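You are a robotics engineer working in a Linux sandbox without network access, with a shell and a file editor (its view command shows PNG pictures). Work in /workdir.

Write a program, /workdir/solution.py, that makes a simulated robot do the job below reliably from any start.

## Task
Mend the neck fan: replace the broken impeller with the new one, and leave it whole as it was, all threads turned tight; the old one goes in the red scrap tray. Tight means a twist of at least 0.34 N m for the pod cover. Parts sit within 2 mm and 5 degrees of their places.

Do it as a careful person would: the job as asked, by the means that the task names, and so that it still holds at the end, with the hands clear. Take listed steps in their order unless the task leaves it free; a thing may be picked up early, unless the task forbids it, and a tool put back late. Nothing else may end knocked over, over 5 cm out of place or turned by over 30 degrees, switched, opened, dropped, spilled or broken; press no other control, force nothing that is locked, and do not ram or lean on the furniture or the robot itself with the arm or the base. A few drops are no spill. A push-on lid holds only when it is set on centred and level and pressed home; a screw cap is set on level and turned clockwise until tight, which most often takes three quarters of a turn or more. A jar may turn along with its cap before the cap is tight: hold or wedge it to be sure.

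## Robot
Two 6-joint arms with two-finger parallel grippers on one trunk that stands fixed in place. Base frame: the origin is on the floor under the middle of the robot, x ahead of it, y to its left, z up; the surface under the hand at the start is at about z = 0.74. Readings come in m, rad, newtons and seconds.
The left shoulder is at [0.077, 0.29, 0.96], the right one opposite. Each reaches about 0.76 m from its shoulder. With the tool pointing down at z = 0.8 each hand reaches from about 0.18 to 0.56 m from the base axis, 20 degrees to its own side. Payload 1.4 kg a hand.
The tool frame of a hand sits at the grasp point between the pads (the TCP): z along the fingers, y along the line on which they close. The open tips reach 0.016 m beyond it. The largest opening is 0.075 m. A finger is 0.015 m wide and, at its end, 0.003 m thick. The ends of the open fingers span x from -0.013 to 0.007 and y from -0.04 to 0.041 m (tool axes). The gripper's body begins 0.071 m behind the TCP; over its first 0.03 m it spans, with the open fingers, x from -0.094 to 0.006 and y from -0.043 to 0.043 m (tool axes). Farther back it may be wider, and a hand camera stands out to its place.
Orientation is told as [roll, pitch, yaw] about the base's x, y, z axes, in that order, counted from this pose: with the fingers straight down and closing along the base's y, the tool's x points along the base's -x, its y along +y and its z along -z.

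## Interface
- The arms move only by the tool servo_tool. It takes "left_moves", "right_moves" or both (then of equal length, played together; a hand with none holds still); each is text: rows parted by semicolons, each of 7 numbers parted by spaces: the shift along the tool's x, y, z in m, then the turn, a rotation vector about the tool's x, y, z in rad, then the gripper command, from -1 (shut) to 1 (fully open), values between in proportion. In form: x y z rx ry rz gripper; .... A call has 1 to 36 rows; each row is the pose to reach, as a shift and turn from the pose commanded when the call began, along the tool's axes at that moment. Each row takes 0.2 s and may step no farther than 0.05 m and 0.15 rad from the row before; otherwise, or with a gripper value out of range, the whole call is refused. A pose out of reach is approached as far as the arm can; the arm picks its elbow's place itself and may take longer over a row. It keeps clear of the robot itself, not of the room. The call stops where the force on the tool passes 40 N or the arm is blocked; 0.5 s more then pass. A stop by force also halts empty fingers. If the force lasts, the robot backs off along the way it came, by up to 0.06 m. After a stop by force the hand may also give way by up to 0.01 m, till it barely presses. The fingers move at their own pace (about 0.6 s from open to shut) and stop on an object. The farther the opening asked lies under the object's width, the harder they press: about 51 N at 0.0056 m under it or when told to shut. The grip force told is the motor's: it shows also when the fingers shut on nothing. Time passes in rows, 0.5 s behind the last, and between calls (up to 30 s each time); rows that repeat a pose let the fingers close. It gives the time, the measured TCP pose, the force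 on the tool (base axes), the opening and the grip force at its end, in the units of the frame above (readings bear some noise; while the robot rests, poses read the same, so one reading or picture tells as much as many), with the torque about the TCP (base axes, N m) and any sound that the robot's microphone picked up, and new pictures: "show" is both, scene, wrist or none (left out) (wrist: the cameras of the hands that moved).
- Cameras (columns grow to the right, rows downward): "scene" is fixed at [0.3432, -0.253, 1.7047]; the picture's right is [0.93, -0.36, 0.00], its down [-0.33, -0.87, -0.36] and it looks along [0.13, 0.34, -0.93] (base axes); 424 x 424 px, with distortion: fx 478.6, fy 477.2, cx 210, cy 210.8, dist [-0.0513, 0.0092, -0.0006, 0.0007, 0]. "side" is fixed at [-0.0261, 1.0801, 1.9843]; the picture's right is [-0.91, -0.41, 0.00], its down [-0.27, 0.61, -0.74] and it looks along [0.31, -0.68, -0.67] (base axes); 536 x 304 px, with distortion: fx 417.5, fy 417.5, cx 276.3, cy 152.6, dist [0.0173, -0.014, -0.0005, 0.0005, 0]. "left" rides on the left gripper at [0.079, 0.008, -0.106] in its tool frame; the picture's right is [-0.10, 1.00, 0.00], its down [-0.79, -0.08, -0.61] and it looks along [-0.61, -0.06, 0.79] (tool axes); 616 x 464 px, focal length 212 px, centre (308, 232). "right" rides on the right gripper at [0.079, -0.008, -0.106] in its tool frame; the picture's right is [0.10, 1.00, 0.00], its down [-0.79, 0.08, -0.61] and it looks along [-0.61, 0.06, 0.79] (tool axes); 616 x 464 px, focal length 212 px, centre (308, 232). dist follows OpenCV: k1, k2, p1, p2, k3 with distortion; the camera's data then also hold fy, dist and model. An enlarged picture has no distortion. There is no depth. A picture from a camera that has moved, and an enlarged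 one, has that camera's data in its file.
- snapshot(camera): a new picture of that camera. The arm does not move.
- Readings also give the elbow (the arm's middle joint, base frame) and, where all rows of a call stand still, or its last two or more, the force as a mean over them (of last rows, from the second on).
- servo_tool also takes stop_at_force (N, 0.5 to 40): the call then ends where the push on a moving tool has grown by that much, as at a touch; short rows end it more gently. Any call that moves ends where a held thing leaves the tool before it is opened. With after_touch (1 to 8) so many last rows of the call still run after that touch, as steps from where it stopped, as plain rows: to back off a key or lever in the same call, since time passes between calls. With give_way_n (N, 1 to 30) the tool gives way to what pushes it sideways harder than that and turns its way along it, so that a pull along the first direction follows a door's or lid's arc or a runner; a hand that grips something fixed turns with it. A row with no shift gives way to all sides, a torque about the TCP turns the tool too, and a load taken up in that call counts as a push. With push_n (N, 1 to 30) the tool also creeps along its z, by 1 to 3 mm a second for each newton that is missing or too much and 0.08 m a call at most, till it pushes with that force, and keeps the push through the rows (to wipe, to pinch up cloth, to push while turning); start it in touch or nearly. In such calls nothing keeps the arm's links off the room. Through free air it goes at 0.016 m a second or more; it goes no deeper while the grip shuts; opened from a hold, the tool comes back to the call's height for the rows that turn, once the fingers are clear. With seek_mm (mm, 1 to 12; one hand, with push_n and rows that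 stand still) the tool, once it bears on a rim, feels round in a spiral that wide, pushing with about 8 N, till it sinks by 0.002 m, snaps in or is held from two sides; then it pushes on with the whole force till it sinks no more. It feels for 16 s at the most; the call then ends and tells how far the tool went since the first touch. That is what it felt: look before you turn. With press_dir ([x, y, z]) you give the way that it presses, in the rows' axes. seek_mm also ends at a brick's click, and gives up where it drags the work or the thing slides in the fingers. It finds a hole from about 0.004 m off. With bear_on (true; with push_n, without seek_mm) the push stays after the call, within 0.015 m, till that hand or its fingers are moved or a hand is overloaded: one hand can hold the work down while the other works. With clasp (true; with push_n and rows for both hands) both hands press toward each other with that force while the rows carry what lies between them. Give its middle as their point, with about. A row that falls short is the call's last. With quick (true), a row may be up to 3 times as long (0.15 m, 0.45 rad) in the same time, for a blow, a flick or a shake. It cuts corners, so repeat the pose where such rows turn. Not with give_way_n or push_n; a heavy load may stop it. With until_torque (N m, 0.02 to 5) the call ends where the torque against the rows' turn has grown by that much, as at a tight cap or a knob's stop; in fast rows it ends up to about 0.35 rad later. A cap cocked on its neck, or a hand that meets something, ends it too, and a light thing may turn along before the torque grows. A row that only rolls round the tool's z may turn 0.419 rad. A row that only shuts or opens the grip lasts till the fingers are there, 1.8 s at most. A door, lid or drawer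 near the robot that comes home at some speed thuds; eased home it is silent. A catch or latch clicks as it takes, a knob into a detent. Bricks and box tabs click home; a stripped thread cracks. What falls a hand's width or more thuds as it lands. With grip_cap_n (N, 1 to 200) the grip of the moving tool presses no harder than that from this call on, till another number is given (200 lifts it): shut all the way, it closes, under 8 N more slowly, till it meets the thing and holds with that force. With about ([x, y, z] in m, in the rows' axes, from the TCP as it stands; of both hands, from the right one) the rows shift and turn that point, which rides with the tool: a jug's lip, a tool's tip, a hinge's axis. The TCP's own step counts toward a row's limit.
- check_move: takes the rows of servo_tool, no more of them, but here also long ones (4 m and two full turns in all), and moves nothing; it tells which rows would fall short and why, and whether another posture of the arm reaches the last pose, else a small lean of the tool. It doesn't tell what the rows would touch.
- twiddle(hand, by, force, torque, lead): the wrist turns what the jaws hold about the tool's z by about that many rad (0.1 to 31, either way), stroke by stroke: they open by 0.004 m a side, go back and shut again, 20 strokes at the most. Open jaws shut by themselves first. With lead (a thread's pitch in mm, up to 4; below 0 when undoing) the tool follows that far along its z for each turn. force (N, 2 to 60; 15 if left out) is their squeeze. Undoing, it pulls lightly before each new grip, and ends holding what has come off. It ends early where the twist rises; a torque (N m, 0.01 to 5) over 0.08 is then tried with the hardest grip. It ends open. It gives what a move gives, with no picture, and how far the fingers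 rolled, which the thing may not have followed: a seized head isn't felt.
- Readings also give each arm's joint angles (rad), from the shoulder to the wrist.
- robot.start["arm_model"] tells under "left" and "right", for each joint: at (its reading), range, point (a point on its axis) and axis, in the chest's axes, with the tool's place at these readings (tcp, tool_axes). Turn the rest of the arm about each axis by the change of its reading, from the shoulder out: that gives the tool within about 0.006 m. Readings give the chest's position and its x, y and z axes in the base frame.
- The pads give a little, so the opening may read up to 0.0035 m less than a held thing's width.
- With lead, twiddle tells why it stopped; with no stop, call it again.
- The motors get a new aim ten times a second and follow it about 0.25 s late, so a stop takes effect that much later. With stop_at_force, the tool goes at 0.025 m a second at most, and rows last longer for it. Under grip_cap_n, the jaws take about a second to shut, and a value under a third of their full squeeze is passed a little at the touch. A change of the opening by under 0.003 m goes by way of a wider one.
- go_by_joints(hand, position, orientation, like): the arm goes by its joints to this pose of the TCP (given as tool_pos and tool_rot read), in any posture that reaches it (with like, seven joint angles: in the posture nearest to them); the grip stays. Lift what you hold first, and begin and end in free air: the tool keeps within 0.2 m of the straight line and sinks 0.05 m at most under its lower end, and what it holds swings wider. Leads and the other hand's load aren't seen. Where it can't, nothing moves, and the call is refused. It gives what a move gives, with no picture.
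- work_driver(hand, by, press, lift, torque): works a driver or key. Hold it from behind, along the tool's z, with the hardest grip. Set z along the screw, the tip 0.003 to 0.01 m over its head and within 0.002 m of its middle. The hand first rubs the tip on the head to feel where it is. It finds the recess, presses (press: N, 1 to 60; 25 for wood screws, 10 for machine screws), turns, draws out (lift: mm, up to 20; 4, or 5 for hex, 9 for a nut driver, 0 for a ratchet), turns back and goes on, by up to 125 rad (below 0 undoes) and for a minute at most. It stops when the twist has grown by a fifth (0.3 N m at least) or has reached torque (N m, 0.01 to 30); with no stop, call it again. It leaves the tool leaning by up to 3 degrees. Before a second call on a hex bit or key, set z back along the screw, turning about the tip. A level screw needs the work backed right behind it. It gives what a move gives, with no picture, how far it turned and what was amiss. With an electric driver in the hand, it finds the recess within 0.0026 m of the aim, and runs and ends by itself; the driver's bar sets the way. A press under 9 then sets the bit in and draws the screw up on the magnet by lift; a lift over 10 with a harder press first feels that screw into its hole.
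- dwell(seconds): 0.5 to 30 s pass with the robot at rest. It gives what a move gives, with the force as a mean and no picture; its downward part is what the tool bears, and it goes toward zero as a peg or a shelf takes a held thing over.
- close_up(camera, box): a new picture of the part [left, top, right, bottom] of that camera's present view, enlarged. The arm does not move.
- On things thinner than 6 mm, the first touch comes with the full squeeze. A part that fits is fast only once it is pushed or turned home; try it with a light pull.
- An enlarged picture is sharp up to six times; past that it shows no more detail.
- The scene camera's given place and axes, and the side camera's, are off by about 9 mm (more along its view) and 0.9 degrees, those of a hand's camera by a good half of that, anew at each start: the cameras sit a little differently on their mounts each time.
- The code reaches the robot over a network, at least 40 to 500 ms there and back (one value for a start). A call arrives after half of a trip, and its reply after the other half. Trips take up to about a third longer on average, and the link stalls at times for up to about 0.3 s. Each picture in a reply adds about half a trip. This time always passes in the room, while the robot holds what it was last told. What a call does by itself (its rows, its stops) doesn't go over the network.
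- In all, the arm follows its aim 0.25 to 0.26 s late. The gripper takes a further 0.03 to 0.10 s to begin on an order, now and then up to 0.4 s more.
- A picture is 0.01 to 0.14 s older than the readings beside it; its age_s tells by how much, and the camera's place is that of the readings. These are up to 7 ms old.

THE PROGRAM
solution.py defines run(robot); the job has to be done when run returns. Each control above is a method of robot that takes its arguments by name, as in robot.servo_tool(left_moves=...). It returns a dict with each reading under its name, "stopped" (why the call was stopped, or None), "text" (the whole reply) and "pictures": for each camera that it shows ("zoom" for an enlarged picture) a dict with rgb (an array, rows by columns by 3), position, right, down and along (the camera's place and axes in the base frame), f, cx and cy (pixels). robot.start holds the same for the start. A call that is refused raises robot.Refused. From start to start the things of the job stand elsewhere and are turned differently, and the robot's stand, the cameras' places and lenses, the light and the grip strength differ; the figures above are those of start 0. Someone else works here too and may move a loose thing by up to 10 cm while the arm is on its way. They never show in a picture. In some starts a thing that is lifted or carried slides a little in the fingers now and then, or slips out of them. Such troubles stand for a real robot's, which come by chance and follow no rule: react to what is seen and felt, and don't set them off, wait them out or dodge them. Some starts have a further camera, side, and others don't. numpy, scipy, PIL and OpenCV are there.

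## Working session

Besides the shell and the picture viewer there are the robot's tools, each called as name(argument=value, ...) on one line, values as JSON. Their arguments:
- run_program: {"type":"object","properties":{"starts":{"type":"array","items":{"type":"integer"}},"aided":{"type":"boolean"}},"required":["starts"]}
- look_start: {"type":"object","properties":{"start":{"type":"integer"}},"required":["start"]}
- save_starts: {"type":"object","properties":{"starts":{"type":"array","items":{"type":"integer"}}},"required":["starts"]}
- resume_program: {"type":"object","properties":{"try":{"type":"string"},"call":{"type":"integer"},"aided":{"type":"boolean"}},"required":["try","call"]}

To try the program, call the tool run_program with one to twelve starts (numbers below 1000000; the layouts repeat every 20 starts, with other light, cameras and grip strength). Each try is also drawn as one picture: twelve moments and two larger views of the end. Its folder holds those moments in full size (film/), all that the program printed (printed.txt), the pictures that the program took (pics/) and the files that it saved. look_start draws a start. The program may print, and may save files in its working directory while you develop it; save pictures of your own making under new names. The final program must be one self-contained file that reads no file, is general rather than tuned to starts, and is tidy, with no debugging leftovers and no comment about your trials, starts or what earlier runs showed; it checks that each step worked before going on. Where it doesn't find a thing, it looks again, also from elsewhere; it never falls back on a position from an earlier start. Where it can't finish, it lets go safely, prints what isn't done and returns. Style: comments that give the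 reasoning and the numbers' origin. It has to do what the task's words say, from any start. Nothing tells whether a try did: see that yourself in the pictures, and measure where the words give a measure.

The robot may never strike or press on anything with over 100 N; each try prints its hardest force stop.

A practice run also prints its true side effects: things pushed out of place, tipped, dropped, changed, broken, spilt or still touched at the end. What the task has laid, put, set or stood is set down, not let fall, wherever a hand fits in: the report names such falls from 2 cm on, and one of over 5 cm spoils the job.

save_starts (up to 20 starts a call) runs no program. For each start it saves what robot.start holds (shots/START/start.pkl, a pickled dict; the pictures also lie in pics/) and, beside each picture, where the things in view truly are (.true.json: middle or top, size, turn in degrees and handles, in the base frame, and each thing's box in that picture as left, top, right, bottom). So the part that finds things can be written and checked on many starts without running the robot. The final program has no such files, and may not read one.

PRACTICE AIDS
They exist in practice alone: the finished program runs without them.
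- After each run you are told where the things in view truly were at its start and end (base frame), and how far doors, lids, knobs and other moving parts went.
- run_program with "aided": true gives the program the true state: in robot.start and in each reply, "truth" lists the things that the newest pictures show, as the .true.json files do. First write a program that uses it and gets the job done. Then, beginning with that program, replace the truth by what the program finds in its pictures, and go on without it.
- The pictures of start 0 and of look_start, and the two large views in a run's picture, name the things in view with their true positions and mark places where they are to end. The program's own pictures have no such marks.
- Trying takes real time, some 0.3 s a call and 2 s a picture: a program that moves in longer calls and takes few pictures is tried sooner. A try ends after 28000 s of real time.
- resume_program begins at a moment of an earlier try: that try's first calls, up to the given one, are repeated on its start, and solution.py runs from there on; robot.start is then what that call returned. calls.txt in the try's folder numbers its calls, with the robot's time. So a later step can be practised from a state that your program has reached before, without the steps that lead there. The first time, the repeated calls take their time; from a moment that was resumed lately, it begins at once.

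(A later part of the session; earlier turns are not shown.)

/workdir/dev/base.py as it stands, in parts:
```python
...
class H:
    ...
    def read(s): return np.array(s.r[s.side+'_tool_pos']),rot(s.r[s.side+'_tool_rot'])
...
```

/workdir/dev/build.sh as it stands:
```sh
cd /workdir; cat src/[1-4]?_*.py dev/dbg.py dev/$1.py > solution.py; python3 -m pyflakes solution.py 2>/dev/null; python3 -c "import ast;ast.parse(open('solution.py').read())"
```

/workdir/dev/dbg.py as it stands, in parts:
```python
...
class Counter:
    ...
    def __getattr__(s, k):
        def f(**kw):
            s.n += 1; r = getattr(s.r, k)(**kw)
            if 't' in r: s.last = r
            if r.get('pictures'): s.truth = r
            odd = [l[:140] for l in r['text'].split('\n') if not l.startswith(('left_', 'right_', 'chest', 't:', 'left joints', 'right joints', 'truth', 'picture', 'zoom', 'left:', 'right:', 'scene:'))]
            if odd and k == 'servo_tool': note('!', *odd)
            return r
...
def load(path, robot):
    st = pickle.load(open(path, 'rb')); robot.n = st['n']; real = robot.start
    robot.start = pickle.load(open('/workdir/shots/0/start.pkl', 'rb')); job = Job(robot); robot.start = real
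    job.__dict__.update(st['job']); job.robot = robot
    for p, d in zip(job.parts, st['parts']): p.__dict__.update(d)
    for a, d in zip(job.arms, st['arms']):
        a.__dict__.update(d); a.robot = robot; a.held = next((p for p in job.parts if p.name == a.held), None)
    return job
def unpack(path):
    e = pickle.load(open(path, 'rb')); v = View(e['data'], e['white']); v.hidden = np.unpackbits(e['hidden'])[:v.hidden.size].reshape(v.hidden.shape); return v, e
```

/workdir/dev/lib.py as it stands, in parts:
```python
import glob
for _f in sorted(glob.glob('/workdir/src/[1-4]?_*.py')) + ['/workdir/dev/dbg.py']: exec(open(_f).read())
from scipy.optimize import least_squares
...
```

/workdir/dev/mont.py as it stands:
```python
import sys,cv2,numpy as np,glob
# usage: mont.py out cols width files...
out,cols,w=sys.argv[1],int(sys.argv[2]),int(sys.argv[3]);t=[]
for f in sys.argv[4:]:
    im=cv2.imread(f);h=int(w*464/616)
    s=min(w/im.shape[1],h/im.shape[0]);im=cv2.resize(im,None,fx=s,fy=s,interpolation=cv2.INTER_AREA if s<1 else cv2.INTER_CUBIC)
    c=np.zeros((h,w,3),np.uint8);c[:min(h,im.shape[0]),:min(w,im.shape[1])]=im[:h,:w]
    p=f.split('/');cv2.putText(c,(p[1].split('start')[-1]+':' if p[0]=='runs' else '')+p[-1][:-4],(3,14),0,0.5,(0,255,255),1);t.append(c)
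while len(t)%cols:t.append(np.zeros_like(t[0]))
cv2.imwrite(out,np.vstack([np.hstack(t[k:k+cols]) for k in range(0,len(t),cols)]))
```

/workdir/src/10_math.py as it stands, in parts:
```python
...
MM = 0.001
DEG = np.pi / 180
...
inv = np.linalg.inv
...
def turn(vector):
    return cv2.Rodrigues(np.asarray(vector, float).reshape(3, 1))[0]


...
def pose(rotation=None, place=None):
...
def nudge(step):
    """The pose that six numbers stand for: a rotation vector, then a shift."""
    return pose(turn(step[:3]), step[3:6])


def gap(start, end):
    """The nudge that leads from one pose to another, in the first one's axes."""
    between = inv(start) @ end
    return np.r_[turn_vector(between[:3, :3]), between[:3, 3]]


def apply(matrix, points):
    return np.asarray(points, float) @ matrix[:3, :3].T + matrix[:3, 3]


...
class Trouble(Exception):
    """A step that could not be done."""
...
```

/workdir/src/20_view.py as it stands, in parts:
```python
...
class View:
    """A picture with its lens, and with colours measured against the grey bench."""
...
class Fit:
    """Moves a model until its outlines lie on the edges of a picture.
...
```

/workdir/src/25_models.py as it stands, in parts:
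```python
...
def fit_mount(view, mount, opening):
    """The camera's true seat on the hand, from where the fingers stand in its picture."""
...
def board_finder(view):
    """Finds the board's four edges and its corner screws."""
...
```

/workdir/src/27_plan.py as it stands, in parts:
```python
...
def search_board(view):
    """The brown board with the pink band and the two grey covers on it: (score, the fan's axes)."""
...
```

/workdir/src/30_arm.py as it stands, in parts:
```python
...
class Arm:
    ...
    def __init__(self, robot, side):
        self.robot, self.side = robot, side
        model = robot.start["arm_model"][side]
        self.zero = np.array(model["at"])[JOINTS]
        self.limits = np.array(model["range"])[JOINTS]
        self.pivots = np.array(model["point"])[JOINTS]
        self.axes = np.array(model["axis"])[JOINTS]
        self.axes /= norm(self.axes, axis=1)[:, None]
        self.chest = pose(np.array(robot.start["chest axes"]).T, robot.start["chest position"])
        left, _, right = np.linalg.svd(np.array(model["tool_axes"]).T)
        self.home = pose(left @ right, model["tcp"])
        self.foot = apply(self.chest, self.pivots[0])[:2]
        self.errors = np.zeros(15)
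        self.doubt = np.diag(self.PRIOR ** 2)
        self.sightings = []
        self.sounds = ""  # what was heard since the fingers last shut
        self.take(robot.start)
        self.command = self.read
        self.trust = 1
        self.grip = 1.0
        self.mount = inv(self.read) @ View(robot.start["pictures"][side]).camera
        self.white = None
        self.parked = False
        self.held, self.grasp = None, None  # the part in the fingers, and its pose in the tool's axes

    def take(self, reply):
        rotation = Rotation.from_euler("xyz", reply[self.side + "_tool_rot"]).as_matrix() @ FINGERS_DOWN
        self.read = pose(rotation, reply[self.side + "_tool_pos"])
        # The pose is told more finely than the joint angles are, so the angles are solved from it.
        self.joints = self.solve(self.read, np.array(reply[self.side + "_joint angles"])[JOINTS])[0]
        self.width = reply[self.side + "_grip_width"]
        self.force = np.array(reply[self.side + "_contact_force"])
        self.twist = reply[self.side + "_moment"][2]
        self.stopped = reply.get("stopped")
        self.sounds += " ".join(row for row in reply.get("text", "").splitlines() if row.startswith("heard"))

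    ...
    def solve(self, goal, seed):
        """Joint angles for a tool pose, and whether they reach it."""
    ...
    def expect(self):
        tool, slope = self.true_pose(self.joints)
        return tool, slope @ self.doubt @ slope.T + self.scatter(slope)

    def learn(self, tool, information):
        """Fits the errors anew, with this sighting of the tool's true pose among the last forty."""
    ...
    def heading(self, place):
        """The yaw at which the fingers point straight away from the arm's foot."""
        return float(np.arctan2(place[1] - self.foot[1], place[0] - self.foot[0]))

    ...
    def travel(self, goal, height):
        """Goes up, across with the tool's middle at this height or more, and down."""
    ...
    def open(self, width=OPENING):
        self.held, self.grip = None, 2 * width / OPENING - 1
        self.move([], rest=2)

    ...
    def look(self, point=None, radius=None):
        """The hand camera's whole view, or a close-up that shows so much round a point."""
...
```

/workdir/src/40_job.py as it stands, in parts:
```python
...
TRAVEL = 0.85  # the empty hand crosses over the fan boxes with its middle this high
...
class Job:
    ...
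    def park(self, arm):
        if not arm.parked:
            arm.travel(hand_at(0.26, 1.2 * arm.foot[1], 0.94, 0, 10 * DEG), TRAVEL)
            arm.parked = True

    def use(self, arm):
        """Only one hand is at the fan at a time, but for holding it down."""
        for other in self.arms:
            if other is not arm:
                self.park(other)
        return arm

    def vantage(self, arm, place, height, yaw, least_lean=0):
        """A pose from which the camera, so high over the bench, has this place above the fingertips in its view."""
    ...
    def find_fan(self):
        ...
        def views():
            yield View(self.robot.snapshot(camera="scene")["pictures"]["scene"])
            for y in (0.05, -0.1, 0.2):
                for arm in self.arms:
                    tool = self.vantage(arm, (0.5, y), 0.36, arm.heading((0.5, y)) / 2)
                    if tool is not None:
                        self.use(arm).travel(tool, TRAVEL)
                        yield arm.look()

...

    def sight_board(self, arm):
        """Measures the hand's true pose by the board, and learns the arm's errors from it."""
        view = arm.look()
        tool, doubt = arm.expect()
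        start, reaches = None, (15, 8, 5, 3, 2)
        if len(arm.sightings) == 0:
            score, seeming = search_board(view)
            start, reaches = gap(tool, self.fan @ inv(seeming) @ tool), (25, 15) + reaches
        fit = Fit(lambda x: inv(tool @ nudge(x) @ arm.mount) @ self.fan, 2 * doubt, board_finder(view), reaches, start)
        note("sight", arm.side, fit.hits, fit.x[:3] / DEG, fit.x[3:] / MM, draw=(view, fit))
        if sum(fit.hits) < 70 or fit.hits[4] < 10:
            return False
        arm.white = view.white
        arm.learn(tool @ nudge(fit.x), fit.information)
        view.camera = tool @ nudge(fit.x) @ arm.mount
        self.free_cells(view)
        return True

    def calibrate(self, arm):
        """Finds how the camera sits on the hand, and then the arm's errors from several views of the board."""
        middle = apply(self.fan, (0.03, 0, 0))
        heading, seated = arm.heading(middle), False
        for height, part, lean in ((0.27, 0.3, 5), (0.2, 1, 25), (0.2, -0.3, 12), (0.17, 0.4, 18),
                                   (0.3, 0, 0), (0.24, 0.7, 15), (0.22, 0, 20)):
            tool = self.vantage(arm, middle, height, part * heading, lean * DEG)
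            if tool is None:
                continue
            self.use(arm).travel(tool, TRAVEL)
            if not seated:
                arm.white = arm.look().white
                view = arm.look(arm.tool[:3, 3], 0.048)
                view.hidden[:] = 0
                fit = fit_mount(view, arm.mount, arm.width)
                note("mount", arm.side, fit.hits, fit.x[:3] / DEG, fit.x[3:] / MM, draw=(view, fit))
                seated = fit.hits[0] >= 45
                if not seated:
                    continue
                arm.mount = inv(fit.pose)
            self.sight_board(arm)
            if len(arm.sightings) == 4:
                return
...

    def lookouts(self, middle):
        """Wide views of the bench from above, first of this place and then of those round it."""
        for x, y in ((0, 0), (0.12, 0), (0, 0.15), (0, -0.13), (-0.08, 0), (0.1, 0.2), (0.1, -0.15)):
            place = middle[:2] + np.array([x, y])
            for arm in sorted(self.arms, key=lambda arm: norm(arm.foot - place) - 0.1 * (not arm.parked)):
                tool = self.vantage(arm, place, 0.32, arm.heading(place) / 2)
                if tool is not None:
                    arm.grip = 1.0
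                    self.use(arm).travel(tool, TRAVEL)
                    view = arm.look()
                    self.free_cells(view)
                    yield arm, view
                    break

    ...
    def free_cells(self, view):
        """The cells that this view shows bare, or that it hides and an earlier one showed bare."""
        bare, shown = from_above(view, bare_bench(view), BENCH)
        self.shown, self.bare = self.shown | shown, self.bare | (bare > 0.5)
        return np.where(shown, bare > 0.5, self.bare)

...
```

View /workdir/runs/028_start113/film.png

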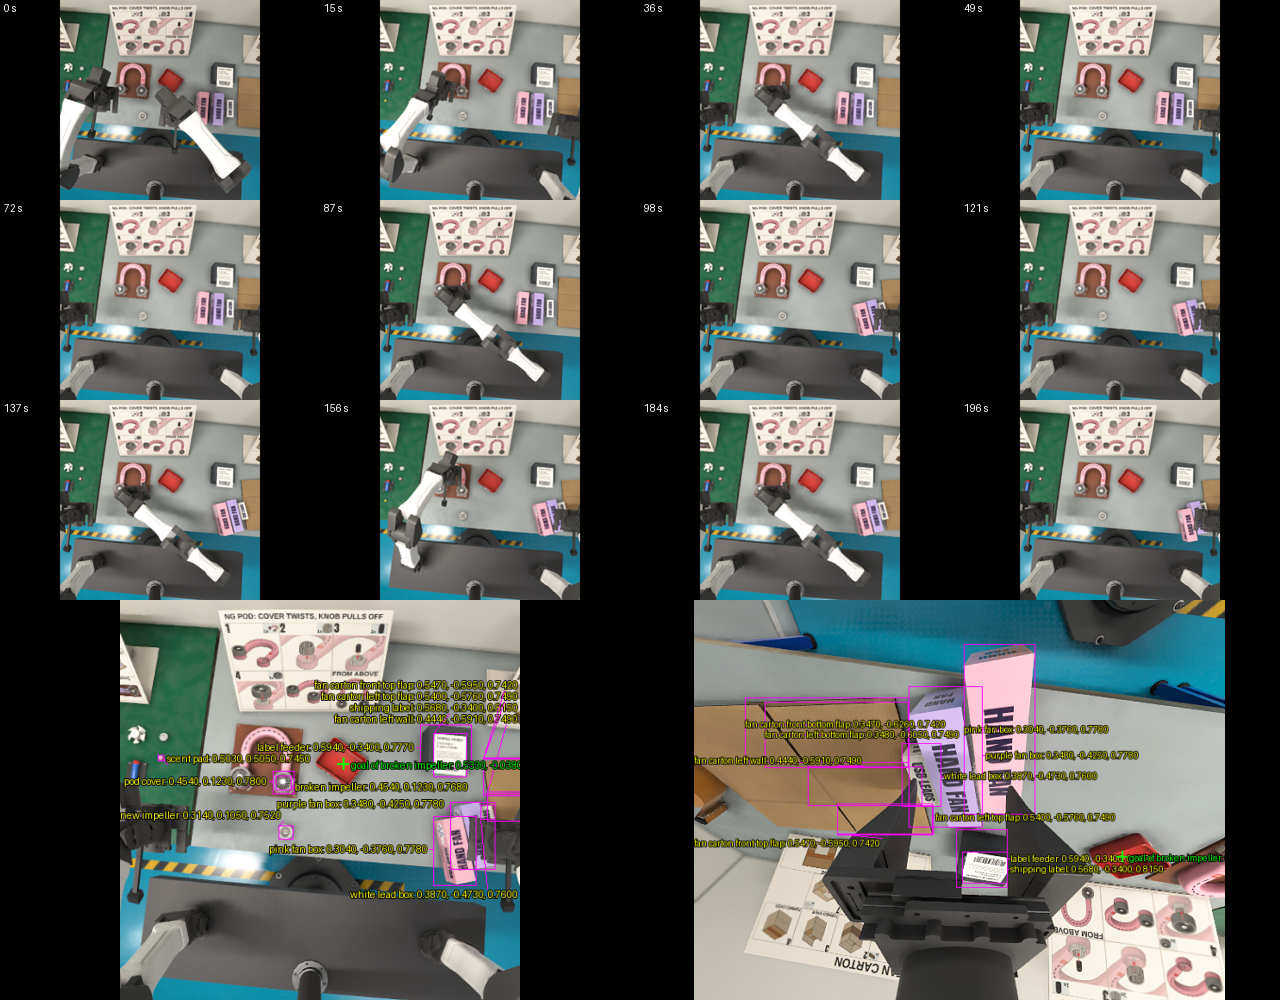

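```bash
cd /workdir; python3 dev/mont.py v/a.png 2 616 runs/028_start113/d/{018,020}_sight.jpg; grep -h " sight " runs/02[78]*/log.txt | awk '{print}' | sed 's/  */ /g; s/\[ /[/g' | python3 -c "
import sys,re,numpy as np
for l in sys.stdin:
    m=re.findall(r'\[([^\]]*)\]',l); h=[int(x) for x in m[0].split(',')]; a=np.array(m[1].split(),float); b=np.array(m[2].split(),float)
    if abs(b).max()>8 or h[4]<15: print(l.strip())
"
```

```text
11 t21 sight left [50, 14, 2, 26, 14] [-0.16 -0.01 0.07] [-0.09 1.36 1.13]
7 t12 sight left [50, 35, 14, 31, 33] [0.44 -1.77 -1.25] [-13. -15.12 1.98]
18 t31 sight right [45, 16, 9, 35, 27] [2.52 -0.26 -1.28] [-7.37 -19.55 5.89]
18 t33 sight right [48, 3, 6, 43, 15] [3.53 1.42 -0.94] [-0.82 -16.57 8.89]
7 t12 sight left [50, 35, 12, 32, 35] [2.44 -4.16 -1.98] [-10.41 -9.24 -1.53]
18 t33 sight right [50, 28, 12, 34, 33] [0.74 -1.41 -2.4 ] [-10.28 -1.63 3.16]
7 t11 sight left [50, 35, 13, 32, 33] [-1.16 -1.77 1.24] [-2.21 -11.67 -0.99]
18 t35 sight right [50, 26, 10, 33, 25] [-0.84 -3.72 -0.05] [6.67 8.3 -5.75]
18 t30 sight right [49, 24, 9, 32, 30] [0.39 -3.19 -4.41] [3.77 10.05 -5. ]
7 t11 sight left [50, 25, 13, 19, 21] [-3.7 -0.99 -1.83] [-6.34 9.32 -0.43]
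18 t28 sight right [49, 6, 7, 41, 10] [0.09 11.65 2.06] [-39.74 -16.03 -86.21]
20 t33 sight right [0, 1, 0, 0, 0] [0.83 0.1 -0.24] [13.44 -6.07 4.64]
53 t77 sight right [0, 3, 0, 10, 0] [0.39 -0.1 0.34] [1.15 0.51 2.14]
55 t80 sight right [0, 0, 0, 0, 0] [0. 0. 0.] [0. 0. 0.]
88 t126 sight right [0, 1, 0, 19, 2] [0.74 -0.01 0.76] [0.01 2.53 2.01]
90 t129 sight right [0, 0, 0, 0, 0] [-0. 0. 0.] [-0. 0. -0.]
122 t175 sight right [0, 0, 0, 9, 1] [0.12 0.1 0.48] [2.36 0.81 1.13]
124 t178 sight right [0, 0, 0, 0, 1] [0.01 -0.02 -0.01] [-0.08 -0.07 -0.08]
7 t12 sight left [50, 39, 11, 32, 33] [-1.33 0.39 0.39] [-7.15 10.47 0. ]
18 t32 sight right [50, 29, 14, 36, 32] [-2.32 -1.06 -3.08] [-5.1 11.43 1.83]
7 t11 sight left [50, 35, 14, 34, 36] [1.26 -3.01 0.88] [-2.32 -12.77 -2.58]
18 t27 sight right [49, 11, 2, 43, 25] [-0.15 2.42 2.65] [6.81 -15.73 4.47]
7 t11 sight left [50, 33, 5, 30, 27] [-1.37 -0.5 2.67] [16.83 12.41 -4.37]
18 t28 sight right [49, 18, 6, 29, 26] [0.33 0.34 -3.61] [14.84 16.16 -4.61]
18 t29 sight right [50, 7, 7, 44, 28] [5.83 1.53 -4.65] [-7.44 -21.37 11.7 ]
7 t12 sight left [50, 32, 5, 30, 26] [-0.01 -1.2 0.46] [14. 0.63 -3.87]
18 t32 sight right [50, 27, 7, 30, 26] [2.12 3.81 0.85] [11.98 -4.24 2.83]
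```

View /workdir/v/a.png

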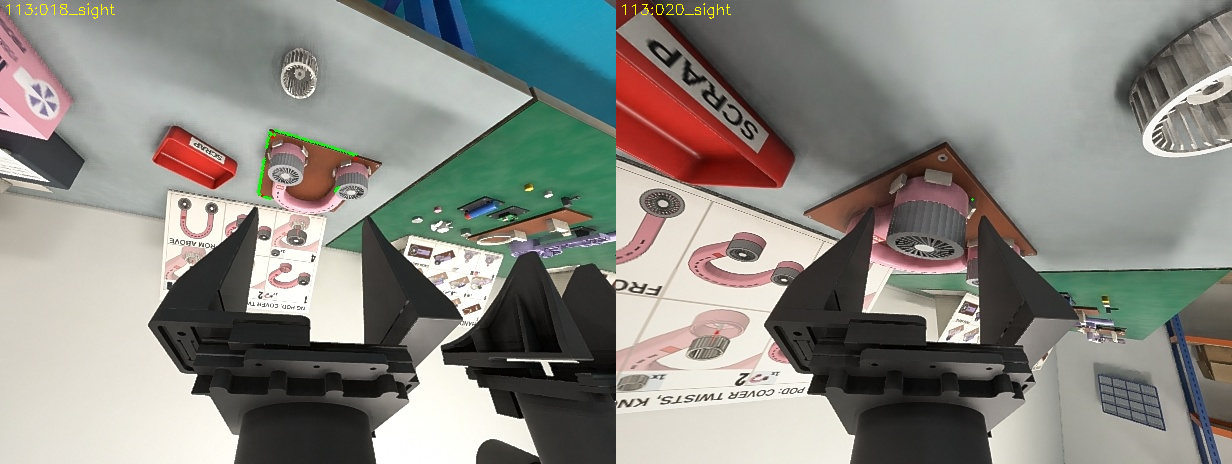

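```bash
cd /workdir; python3 - <<'E'
s=open('src/40_job.py').read()
a=s.index("    def sight_board(self, arm):"); b=s.index("    def lookouts(self, middle):")
s=s[:a]+'''    def sight_board(self, arm):
        """Measures the hand's true pose by the board, and learns the arm's errors from it. False: no good fit."""
        def fit_from(start, reaches):
            fit = Fit(lambda x: inv(tool @ nudge(x) @ arm.mount) @ self.fan, 2 * doubt, board_finder(view), reaches, start)
            fit.surprise = fit.x @ inv(doubt) @ fit.x  # about 6 on average: one for each unknown
            return fit

        view = arm.look()
        tool, doubt = arm.expect()
        fits = [fit_from(None, (15, 8, 5, 3, 2))]
        # At first the hand may be tilted by degrees, which puts the board out of the fit's reach.
        for x, y in [] if arm.sightings else [(0, 0), (4, 0), (-4, 0), (0, 4), (0, -4)]:
            tilted = pose(turn((x * DEG, y * DEG, 0)) @ tool[:3, :3], tool[:3, 3])
            view.camera = tilted @ arm.mount
            fits.append(fit_from(gap(tool, self.fan @ inv(search_board(view)[1]) @ tilted), (25, 15, 8, 5, 3, 2)))
        fit = max(fits, key=lambda fit: sum(fit.hits) - fit.surprise)
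        note("sight", arm.side, fit.hits, fit.x[:3] / DEG, fit.x[3:] / MM, round(fit.surprise, 1), [sum(fit.hits) for fit in fits], draw=(view, fit))
        if sum(fit.hits) < 70 or fit.hits[4] < 12 or fit.surprise > 30:  # the screws' marks tell a true fit best
            return False
        arm.white = view.white
        arm.learn(tool @ nudge(fit.x), fit.information)
        view.camera = tool @ nudge(fit.x) @ arm.mount
        self.free_cells(view)
        return True

    def seat_camera(self, arm):
        """Finds how the camera sits on the hand. False: the fingers could not be made out."""
        arm.white = arm.look().white
        view = arm.look(arm.tool[:3, 3], 0.048)
        view.hidden[:] = 0
        fit = fit_mount(view, arm.mount, arm.width)
        note("mount", arm.side, fit.hits, fit.x[:3] / DEG, fit.x[3:] / MM, draw=(view, fit))
        if fit.hits[0] >= 45:  # of 76 marks
            arm.mount = inv(fit.pose)
        return fit.hits[0] >= 45

    def calibrate(self, arm):
        """Learns the arm's errors from views of the board; the hand stays high until two of them agree."""
        middle, seated = apply(self.fan, (0.03, 0, 0)), False
        high = (0.27, 0.3, 5), (0.26, 1, 20), (0.3, 0, 0), (0.25, 0.6, 12), (0.28, -0.2, 10)
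        low = (0.2, -0.3, 12), (0.17, 0.4, 18), (0.2, 1, 25), (0.22, 0, 20)
        for views, wanted in ((high, 2), (low, 5)):
            for height, part, lean in views:
                tool = self.vantage(arm, middle, height, part * arm.heading(middle), lean * DEG)
                if tool is None or len(arm.sightings) >= wanted:
                    continue
                self.use(arm).travel(tool, TRAVEL)
                seated = seated or self.seat_camera(arm)
                if seated and not self.sight_board(arm) and len(arm.sightings) == 1:
                    arm.forget()
                    self.sight_board(arm)
            if len(arm.sightings) < 2:
                raise Trouble("the %s hand's camera could not make out the fan's board" % arm.side)

'''+s[b:]
s=s.replace('''        for arm in self.arms:
            self.park(arm)
        for view in views():''','''        for arm in self.arms:
            arm.forget()
            self.park(arm)
        for view in views():''')
open('src/40_job.py','w').write(s)
s=open('src/30_arm.py').read()
s=s.replace('''        self.errors = np.zeros(15)
        self.doubt = np.diag(self.PRIOR ** 2)
        self.sightings = []
''','''        self.forget()
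''')
s=s.replace('''    def take(self, reply):''','''    def forget(self):
        self.errors, self.doubt, self.sightings = np.zeros(15), np.diag(self.PRIOR ** 2), []

    def take(self, reply):''')
open('src/30_arm.py','w').write(s)
s=open('dev/dbg.py').read()
s=s.replace("'zoom', 'left:',","'zoom', 'stops so far', 'left:',")
open('dev/dbg.py','w').write(s)
E
cat > dev/j2.py <<'E'
exec(open('/workdir/dev/lib.py').read())
import re
def note(*a,**k): print('   ',*a)
class R: pass
for d in sorted(glob.glob('runs/028*')):
    log=open(d+'/log.txt').read().splitlines()
    m=[l for l in log if ' board ' in l][0]
    r=R(); r.start=pickle.load(open('shots/0/start.pkl','rb')); job=Job(r)
    sc=sorted(glob.glob(d+'/pics/*scene.png'))[0]
    import json
    from PIL import Image
    j=json.load(open(sc[:-4]+'.json')); j['rgb']=np.array(Image.open(sc).convert('RGB')); job.fan=search_board(View(j))[1]
    print(d)
    for arm in job.arms:
        l=[l for l in log if ' sight '+arm.side in l][0]; print('  was',l)
        v,e=unpack(d+'/d/%03d_sight.pkl'%int(l.split()[0]))
        mm=[l for l in log if ' mount '+arm.side in l][0]; x=re.findall(r'\[([^\]]*)\]',mm)
        arm.mount=inv(nudge(np.r_[np.array(x[1].split(),float)*DEG,np.array(x[2].split(),float)*MM])@inv(arm.mount))
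        arm.joints=arm.solve(v.camera@inv(arm.mount),arm.zero)[0]
        arm.look=lambda: v
        t=time.time(); print('  ',job.sight_board(arm),round(time.time()-t,1))
E
python3 dev/j2.py 2>&1 | cut -c1-200
```

```text
runs/028_start103
  was 18 t33 sight right [48, 3, 6, 43, 15] [ 3.53  1.42 -0.94] [ -0.82 -16.57   8.89]
    sight right [48, 3, 6, 43, 15] [ 3.53  1.41 -0.93] [ -0.82 -16.61   8.89] 1.7 [52, 115, 115, 115, 115, 115]
   True 3.4
  was 7 t12 sight left [50, 36, 9, 31, 34] [ 1.58 -0.35  3.33] [-0.3   1.18 -2.  ]
    sight left [50, 36, 9, 31, 34] [ 1.57 -0.35  3.33] [-0.26  1.19 -2.02] 1.2 [160, 160, 160, 160, 160, 160]
   True 3.0
runs/028_start104
  was 18 t33 sight right [50, 28, 12, 34, 33] [ 0.74 -1.41 -2.4 ] [-10.28  -1.63   3.16]
    sight right [50, 28, 12, 34, 33] [ 0.74 -1.41 -2.4 ] [-10.28  -1.67   3.19] 1.0 [157, 157, 157, 157, 157, 157]
   True 3.1
  was 7 t12 sight left [50, 35, 12, 32, 35] [ 2.44 -4.16 -1.98] [-10.41  -9.24  -1.53]
    sight left [50, 35, 12, 32, 35] [ 2.44 -4.16 -1.99] [-10.44  -9.25  -1.56] 3.1 [164, 164, 164, 164, 164, 164]
   True 3.2
runs/028_start105
  was 18 t33 sight right [50, 31, 7, 37, 30] [3.41 1.93 0.08] [-0.91 -3.4   2.18]
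    sight right [50, 31, 7, 37, 30] [3.42 1.92 0.08] [-0.91 -3.42  2.16] 2.6 [155, 155, 155, 155, 155, 155]
   True 3.3
  was 7 t12 sight left [50, 37, 10, 29, 32] [ 3.16 -1.68 -2.14] [ 4.39  1.92 -3.74]
    sight left [50, 37, 10, 29, 32] [ 3.16 -1.68 -2.14] [ 4.34  1.9  -3.8 ] 2.7 [158, 158, 158, 158, 158, 158]
   True 3.8
runs/028_start106
  was 18 t29 sight right [50, 10, 5, 36, 25] [-0.73 -0.12 -1.52] [ 4.27 -6.87 -3.21]
    sight right [50, 10, 5, 36, 25] [-0.73 -0.12 -1.52] [ 4.32 -6.85 -3.24] 0.5 [126, 126, 126, 126, 126, 126]
   True 3.3
  was 7 t11 sight left [50, 35, 13, 32, 33] [-1.16 -1.77  1.24] [ -2.21 -11.67  -0.99]
    sight left [50, 35, 13, 32, 33] [-1.16 -1.77  1.24] [ -2.22 -11.64  -0.98] 1.0 [163, 163, 163, 163, 163, 163]
   True 3.5
runs/028_start109
  was 18 t35 sight right [50, 26, 10, 33, 25] [-0.84 -3.72 -0.05] [ 6.67  8.3  -5.75]
    sight right [50, 26, 10, 33, 25] [-0.84 -3.72 -0.05] [ 6.66  8.31 -5.69] 3.0 [144, 144, 144, 144, 144, 144]
   True 3.2
  was 7 t13 sight left [50, 30, 8, 19, 25] [-3.61  1.07 -1.17] [ 1.26 -1.2   0.32]
    sight left [50, 30, 8, 19, 25] [-3.61  1.07 -1.17] [ 1.24 -1.19  0.37] 2.6 [132, 132, 132, 132, 132, 132]
   True 3.3
runs/028_start111
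  was 18 t30 sight right [49, 24, 9, 32, 30] [ 0.39 -3.19 -4.41] [ 3.77 10.05 -5.  ]
    sight right [49, 24, 9, 32, 30] [ 0.39 -3.19 -4.41] [ 6.39 10.69 -6.15] 3.6 [144, 144, 144, 144, 144, 144]
   True 3.2
  was 7 t11 sight left [49, 31, 8, 27, 24] [-0.01  0.89  1.24] [ 2.31  1.36 -1.26]
    sight left [49, 31, 8, 27, 24] [-0.01  0.89  1.24] [ 5.29  1.02 -1.56] 0.2 [139, 139, 139, 139, 139, 139]
   True 3.4
runs/028_start113
  was 18 t28 sight right [49, 6, 7, 41, 10] [ 0.09 11.65  2.06] [-39.74 -16.03 -86.21]
    sight right [48, 6, 6, 44, 21] [3.73 2.9  0.56] [ -1.93 -13.68  19.67] 3.1 [47, 114, 114, 125, 125, 60]
   True 3.7
  was 7 t11 sight left [50, 25, 13, 19, 21] [-3.7  -0.99 -1.83] [-6.34  9.32 -0.43]
    sight left [50, 25, 13, 19, 21] [-3.7  -1.   -1.83] [-6.38  9.28 -0.4 ] 2.5 [128, 128, 128, 128, 128, 128]
   True 4.0
runs/028_start114
  was 18 t32 sight right [50, 29, 14, 36, 32] [-2.32 -1.06 -3.08] [-5.1  11.43  1.83]
    sight right [50, 29, 14, 36, 32] [-2.31 -1.06 -3.09] [-5.02 11.42  1.77] 1.6 [161, 161, 161, 161, 161, 161]
   True 3.7
  was 7 t12 sight left [50, 39, 11, 32, 33] [-1.33  0.39  0.39] [-7.15 10.47  0.  ]
    sight left [50, 39, 11, 32, 33] [-1.34  0.39  0.39] [-7.14 10.48  0.  ] 0.6 [165, 165, 165, 165, 165, 165]
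   True 3.7
runs/028_start115
  was 18 t27 sight right [49, 11, 2, 43, 25] [-0.15  2.42  2.65] [  6.81 -15.73   4.47]
    sight right [49, 11, 2, 43, 25] [-0.16  2.42  2.65] [  6.74 -15.71   4.45] 2.0 [130, 130, 130, 130, 130, 130]
   True 3.8
  was 7 t11 sight left [50, 35, 14, 34, 36] [ 1.26 -3.01  0.88] [ -2.32 -12.77  -2.58]
    sight left [50, 35, 14, 34, 36] [ 1.26 -3.01  0.88] [ -2.34 -12.78  -2.55] 1.5 [169, 169, 169, 169, 169, 169]
   True 3.5
runs/028_start116
  was 18 t28 sight right [49, 18, 6, 29, 26] [ 0.33  0.34 -3.61] [14.84 16.16 -4.61]
    sight right [6, 0, 24, 0, 0] [ 1.9   1.24 -9.25] [23.72 -2.34 -4.25] 5.6 [30, 66, 70, 66, 70, 0]
   False 3.6
  was 7 t11 sight left [50, 33, 5, 30, 27] [-1.37 -0.5   2.67] [16.83 12.41 -4.37]
    sight left [5, 0, 24, 0, 0] [ 1.18  0.51 -4.79] [20.3  -7.11 -6.86] 2.9 [29, 95, 98, 101, 143, 121]
   False 3.6
runs/028_start117
  was 18 t29 sight right [50, 7, 7, 44, 28] [ 5.83  1.53 -4.65] [ -7.44 -21.37  11.7 ]
    sight right [50, 7, 7, 44, 28] [ 5.83  1.53 -4.64] [ -4.81 -20.78  10.34] 6.3 [54, 136, 136, 136, 136, 73]
   True 3.5
  was 7 t12 sight left [50, 36, 8, 32, 29] [-1.13  0.98  3.59] [-7.55  2.28  0.86]
    sight left [50, 36, 8, 32, 29] [-1.13  0.99  3.59] [-4.54  2.02  0.36] 1.5 [155, 155, 155, 155, 155, 155]
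   True 3.9
runs/028_start118
  was 18 t32 sight right [50, 27, 7, 30, 26] [2.12 3.81 0.85] [11.98 -4.24  2.83]
    sight right [50, 27, 7, 30, 26] [2.11 3.81 0.84] [12.   -4.21  2.75] 2.2 [140, 140, 140, 140, 140, 140]
   True 3.7
  was 7 t12 sight left [50, 32, 5, 30, 26] [-0.01 -1.2   0.46] [14.    0.63 -3.87]
    sight left [50, 32, 5, 30, 26] [-0.01 -1.2   0.46] [14.    0.63 -3.87] 1.1 [143, 143, 143, 143, 143, 143]
   True 3.5
```

```bash
cd /workdir; ls runs/028_start116/pics | head; head -1 runs/028_start116/log.txt; sed -i "s/scene.png'))\[0\]/scene.png'))[1]/; s/runs\/028\*/runs\/028*11[67]/" dev/j2.py; python3 dev/j2.py | cut -c1-200
```

```text
000_left.json
000_left.png
000_right.json
000_right.png
000_scene.json
000_scene.png
000_side.json
000_side.png
004_scene.json
004_scene.png
3 t7 board 0.8162 [0.49 0.15] 0.0
runs/028_start116
  was 18 t28 sight right [49, 18, 6, 29, 26] [ 0.33  0.34 -3.61] [14.84 16.16 -4.61]
    sight right [49, 18, 6, 29, 26] [ 0.33  0.34 -3.61] [14.84 16.18 -4.62] 1.4 [128, 128, 128, 128, 128, 128]
   True 3.6
  was 7 t11 sight left [50, 33, 5, 30, 27] [-1.37 -0.5   2.67] [16.83 12.41 -4.37]
    sight left [50, 33, 5, 30, 27] [-1.37 -0.51  2.67] [16.79 12.46 -4.36] 1.8 [145, 145, 145, 145, 145, 145]
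   True 3.5
runs/028_start117
  was 18 t29 sight right [50, 7, 7, 44, 28] [ 5.83  1.53 -4.65] [ -7.44 -21.37  11.7 ]
    sight right [50, 7, 7, 44, 28] [ 5.83  1.53 -4.64] [ -7.33 -21.45  11.82] 6.5 [54, 136, 136, 136, 136, 73]
   True 3.6
  was 7 t12 sight left [50, 36, 8, 32, 29] [-1.13  0.98  3.59] [-7.55  2.28  0.86]
    sight left [50, 36, 8, 32, 29] [-1.13  0.99  3.59] [-7.48  2.32  0.88] 1.6 [155, 155, 155, 155, 155, 155]
   True 3.3
```

```bash
cd /workdir; sh dev/build.sh r0; grep -H -e " depth " runs/02[78]*/log.txt | awk '{printf "%s %s; ", substr($1,6,12), $4}' ; echo; grep -H " grasp " runs/02[78]*/log.txt | sed 's/  */ /g; s/\[ /[/g' | python3 -c "
import sys,re,numpy as np
for l in sys.stdin:
    m=re.findall(r'\[([^\]]*)\]',l); a=np.array(m[0].split(),float)
    if abs(a).max()>1.5: print(l.strip()[5:])
" | head -40
```

```text
027_start10/ 8.8933; 027_start10/ 7.842; 027_start10/ 14.6676; 027_start12/ 7.2968; 027_start12/ 7.2871; 027_start12/ 8.4879; 027_start12/ 16.129; 027_start2/l 9.0794; 027_start2/l 7.0482; 027_start2/l 15.4864; 027_start7/l 8.2933; 027_start7/l 5.9017; 027_start7/l 15.4966; 028_start103 8.455; 028_start103 9.0388; 028_start103 14.3849; 028_start104 7.8617; 028_start104 6.8233; 028_start104 15.5561; 028_start105 7.3922; 028_start105 6.9581; 028_start105 16.1617; 028_start106 8.0907; 028_start106 7.9532; 028_start106 16.816; 028_start109 8.5774; 028_start109 6.521; 028_start109 14.2694; 028_start111 8.5964; 028_start111 6.938; 028_start111 15.5523; 028_start114 8.3197; 028_start114 6.9425; 028_start114 15.2859; 028_start115 8.5508; 028_start115 7.7558; 028_start115 16.3639; 028_start116 8.299; 028_start116 6.9845; 028_start116 16.282; 028_start117 5.8284; 028_start117 8.1913; 028_start117 15.9107; 028_start118 8.6954; 028_start118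 8.9031; 028_start118 14.3426; 
027_start12/log.txt:62 t103 grasp cover -2.1417 [0.83 0.73 -4.94] 16 112 0.8
027_start2/log.txt:127 t222 grasp new impeller 1.5665 [1.72 -0.16 -2.44] 101 105 0.78
027_start7/log.txt:57 t100 grasp cover -0.8091 [2.95 -0.13 0.23] 22 114 0.81
028_start103/log.txt:63 t120 grasp cover -1.5258 [0.12 0.38 -3.16] 12 114 0.81
028_start105/log.txt:156 t269 grasp knob 1.1773 [-2.96 0.04 1.88] 43 45 0.61
028_start109/log.txt:60 t121 grasp cover 0.6313 [0.18 0.55 2.36] 18 113 0.81
028_start114/log.txt:59 t100 grasp cover -1.1248 [1.83 -0.3 2.38] 7 100 0.71
```

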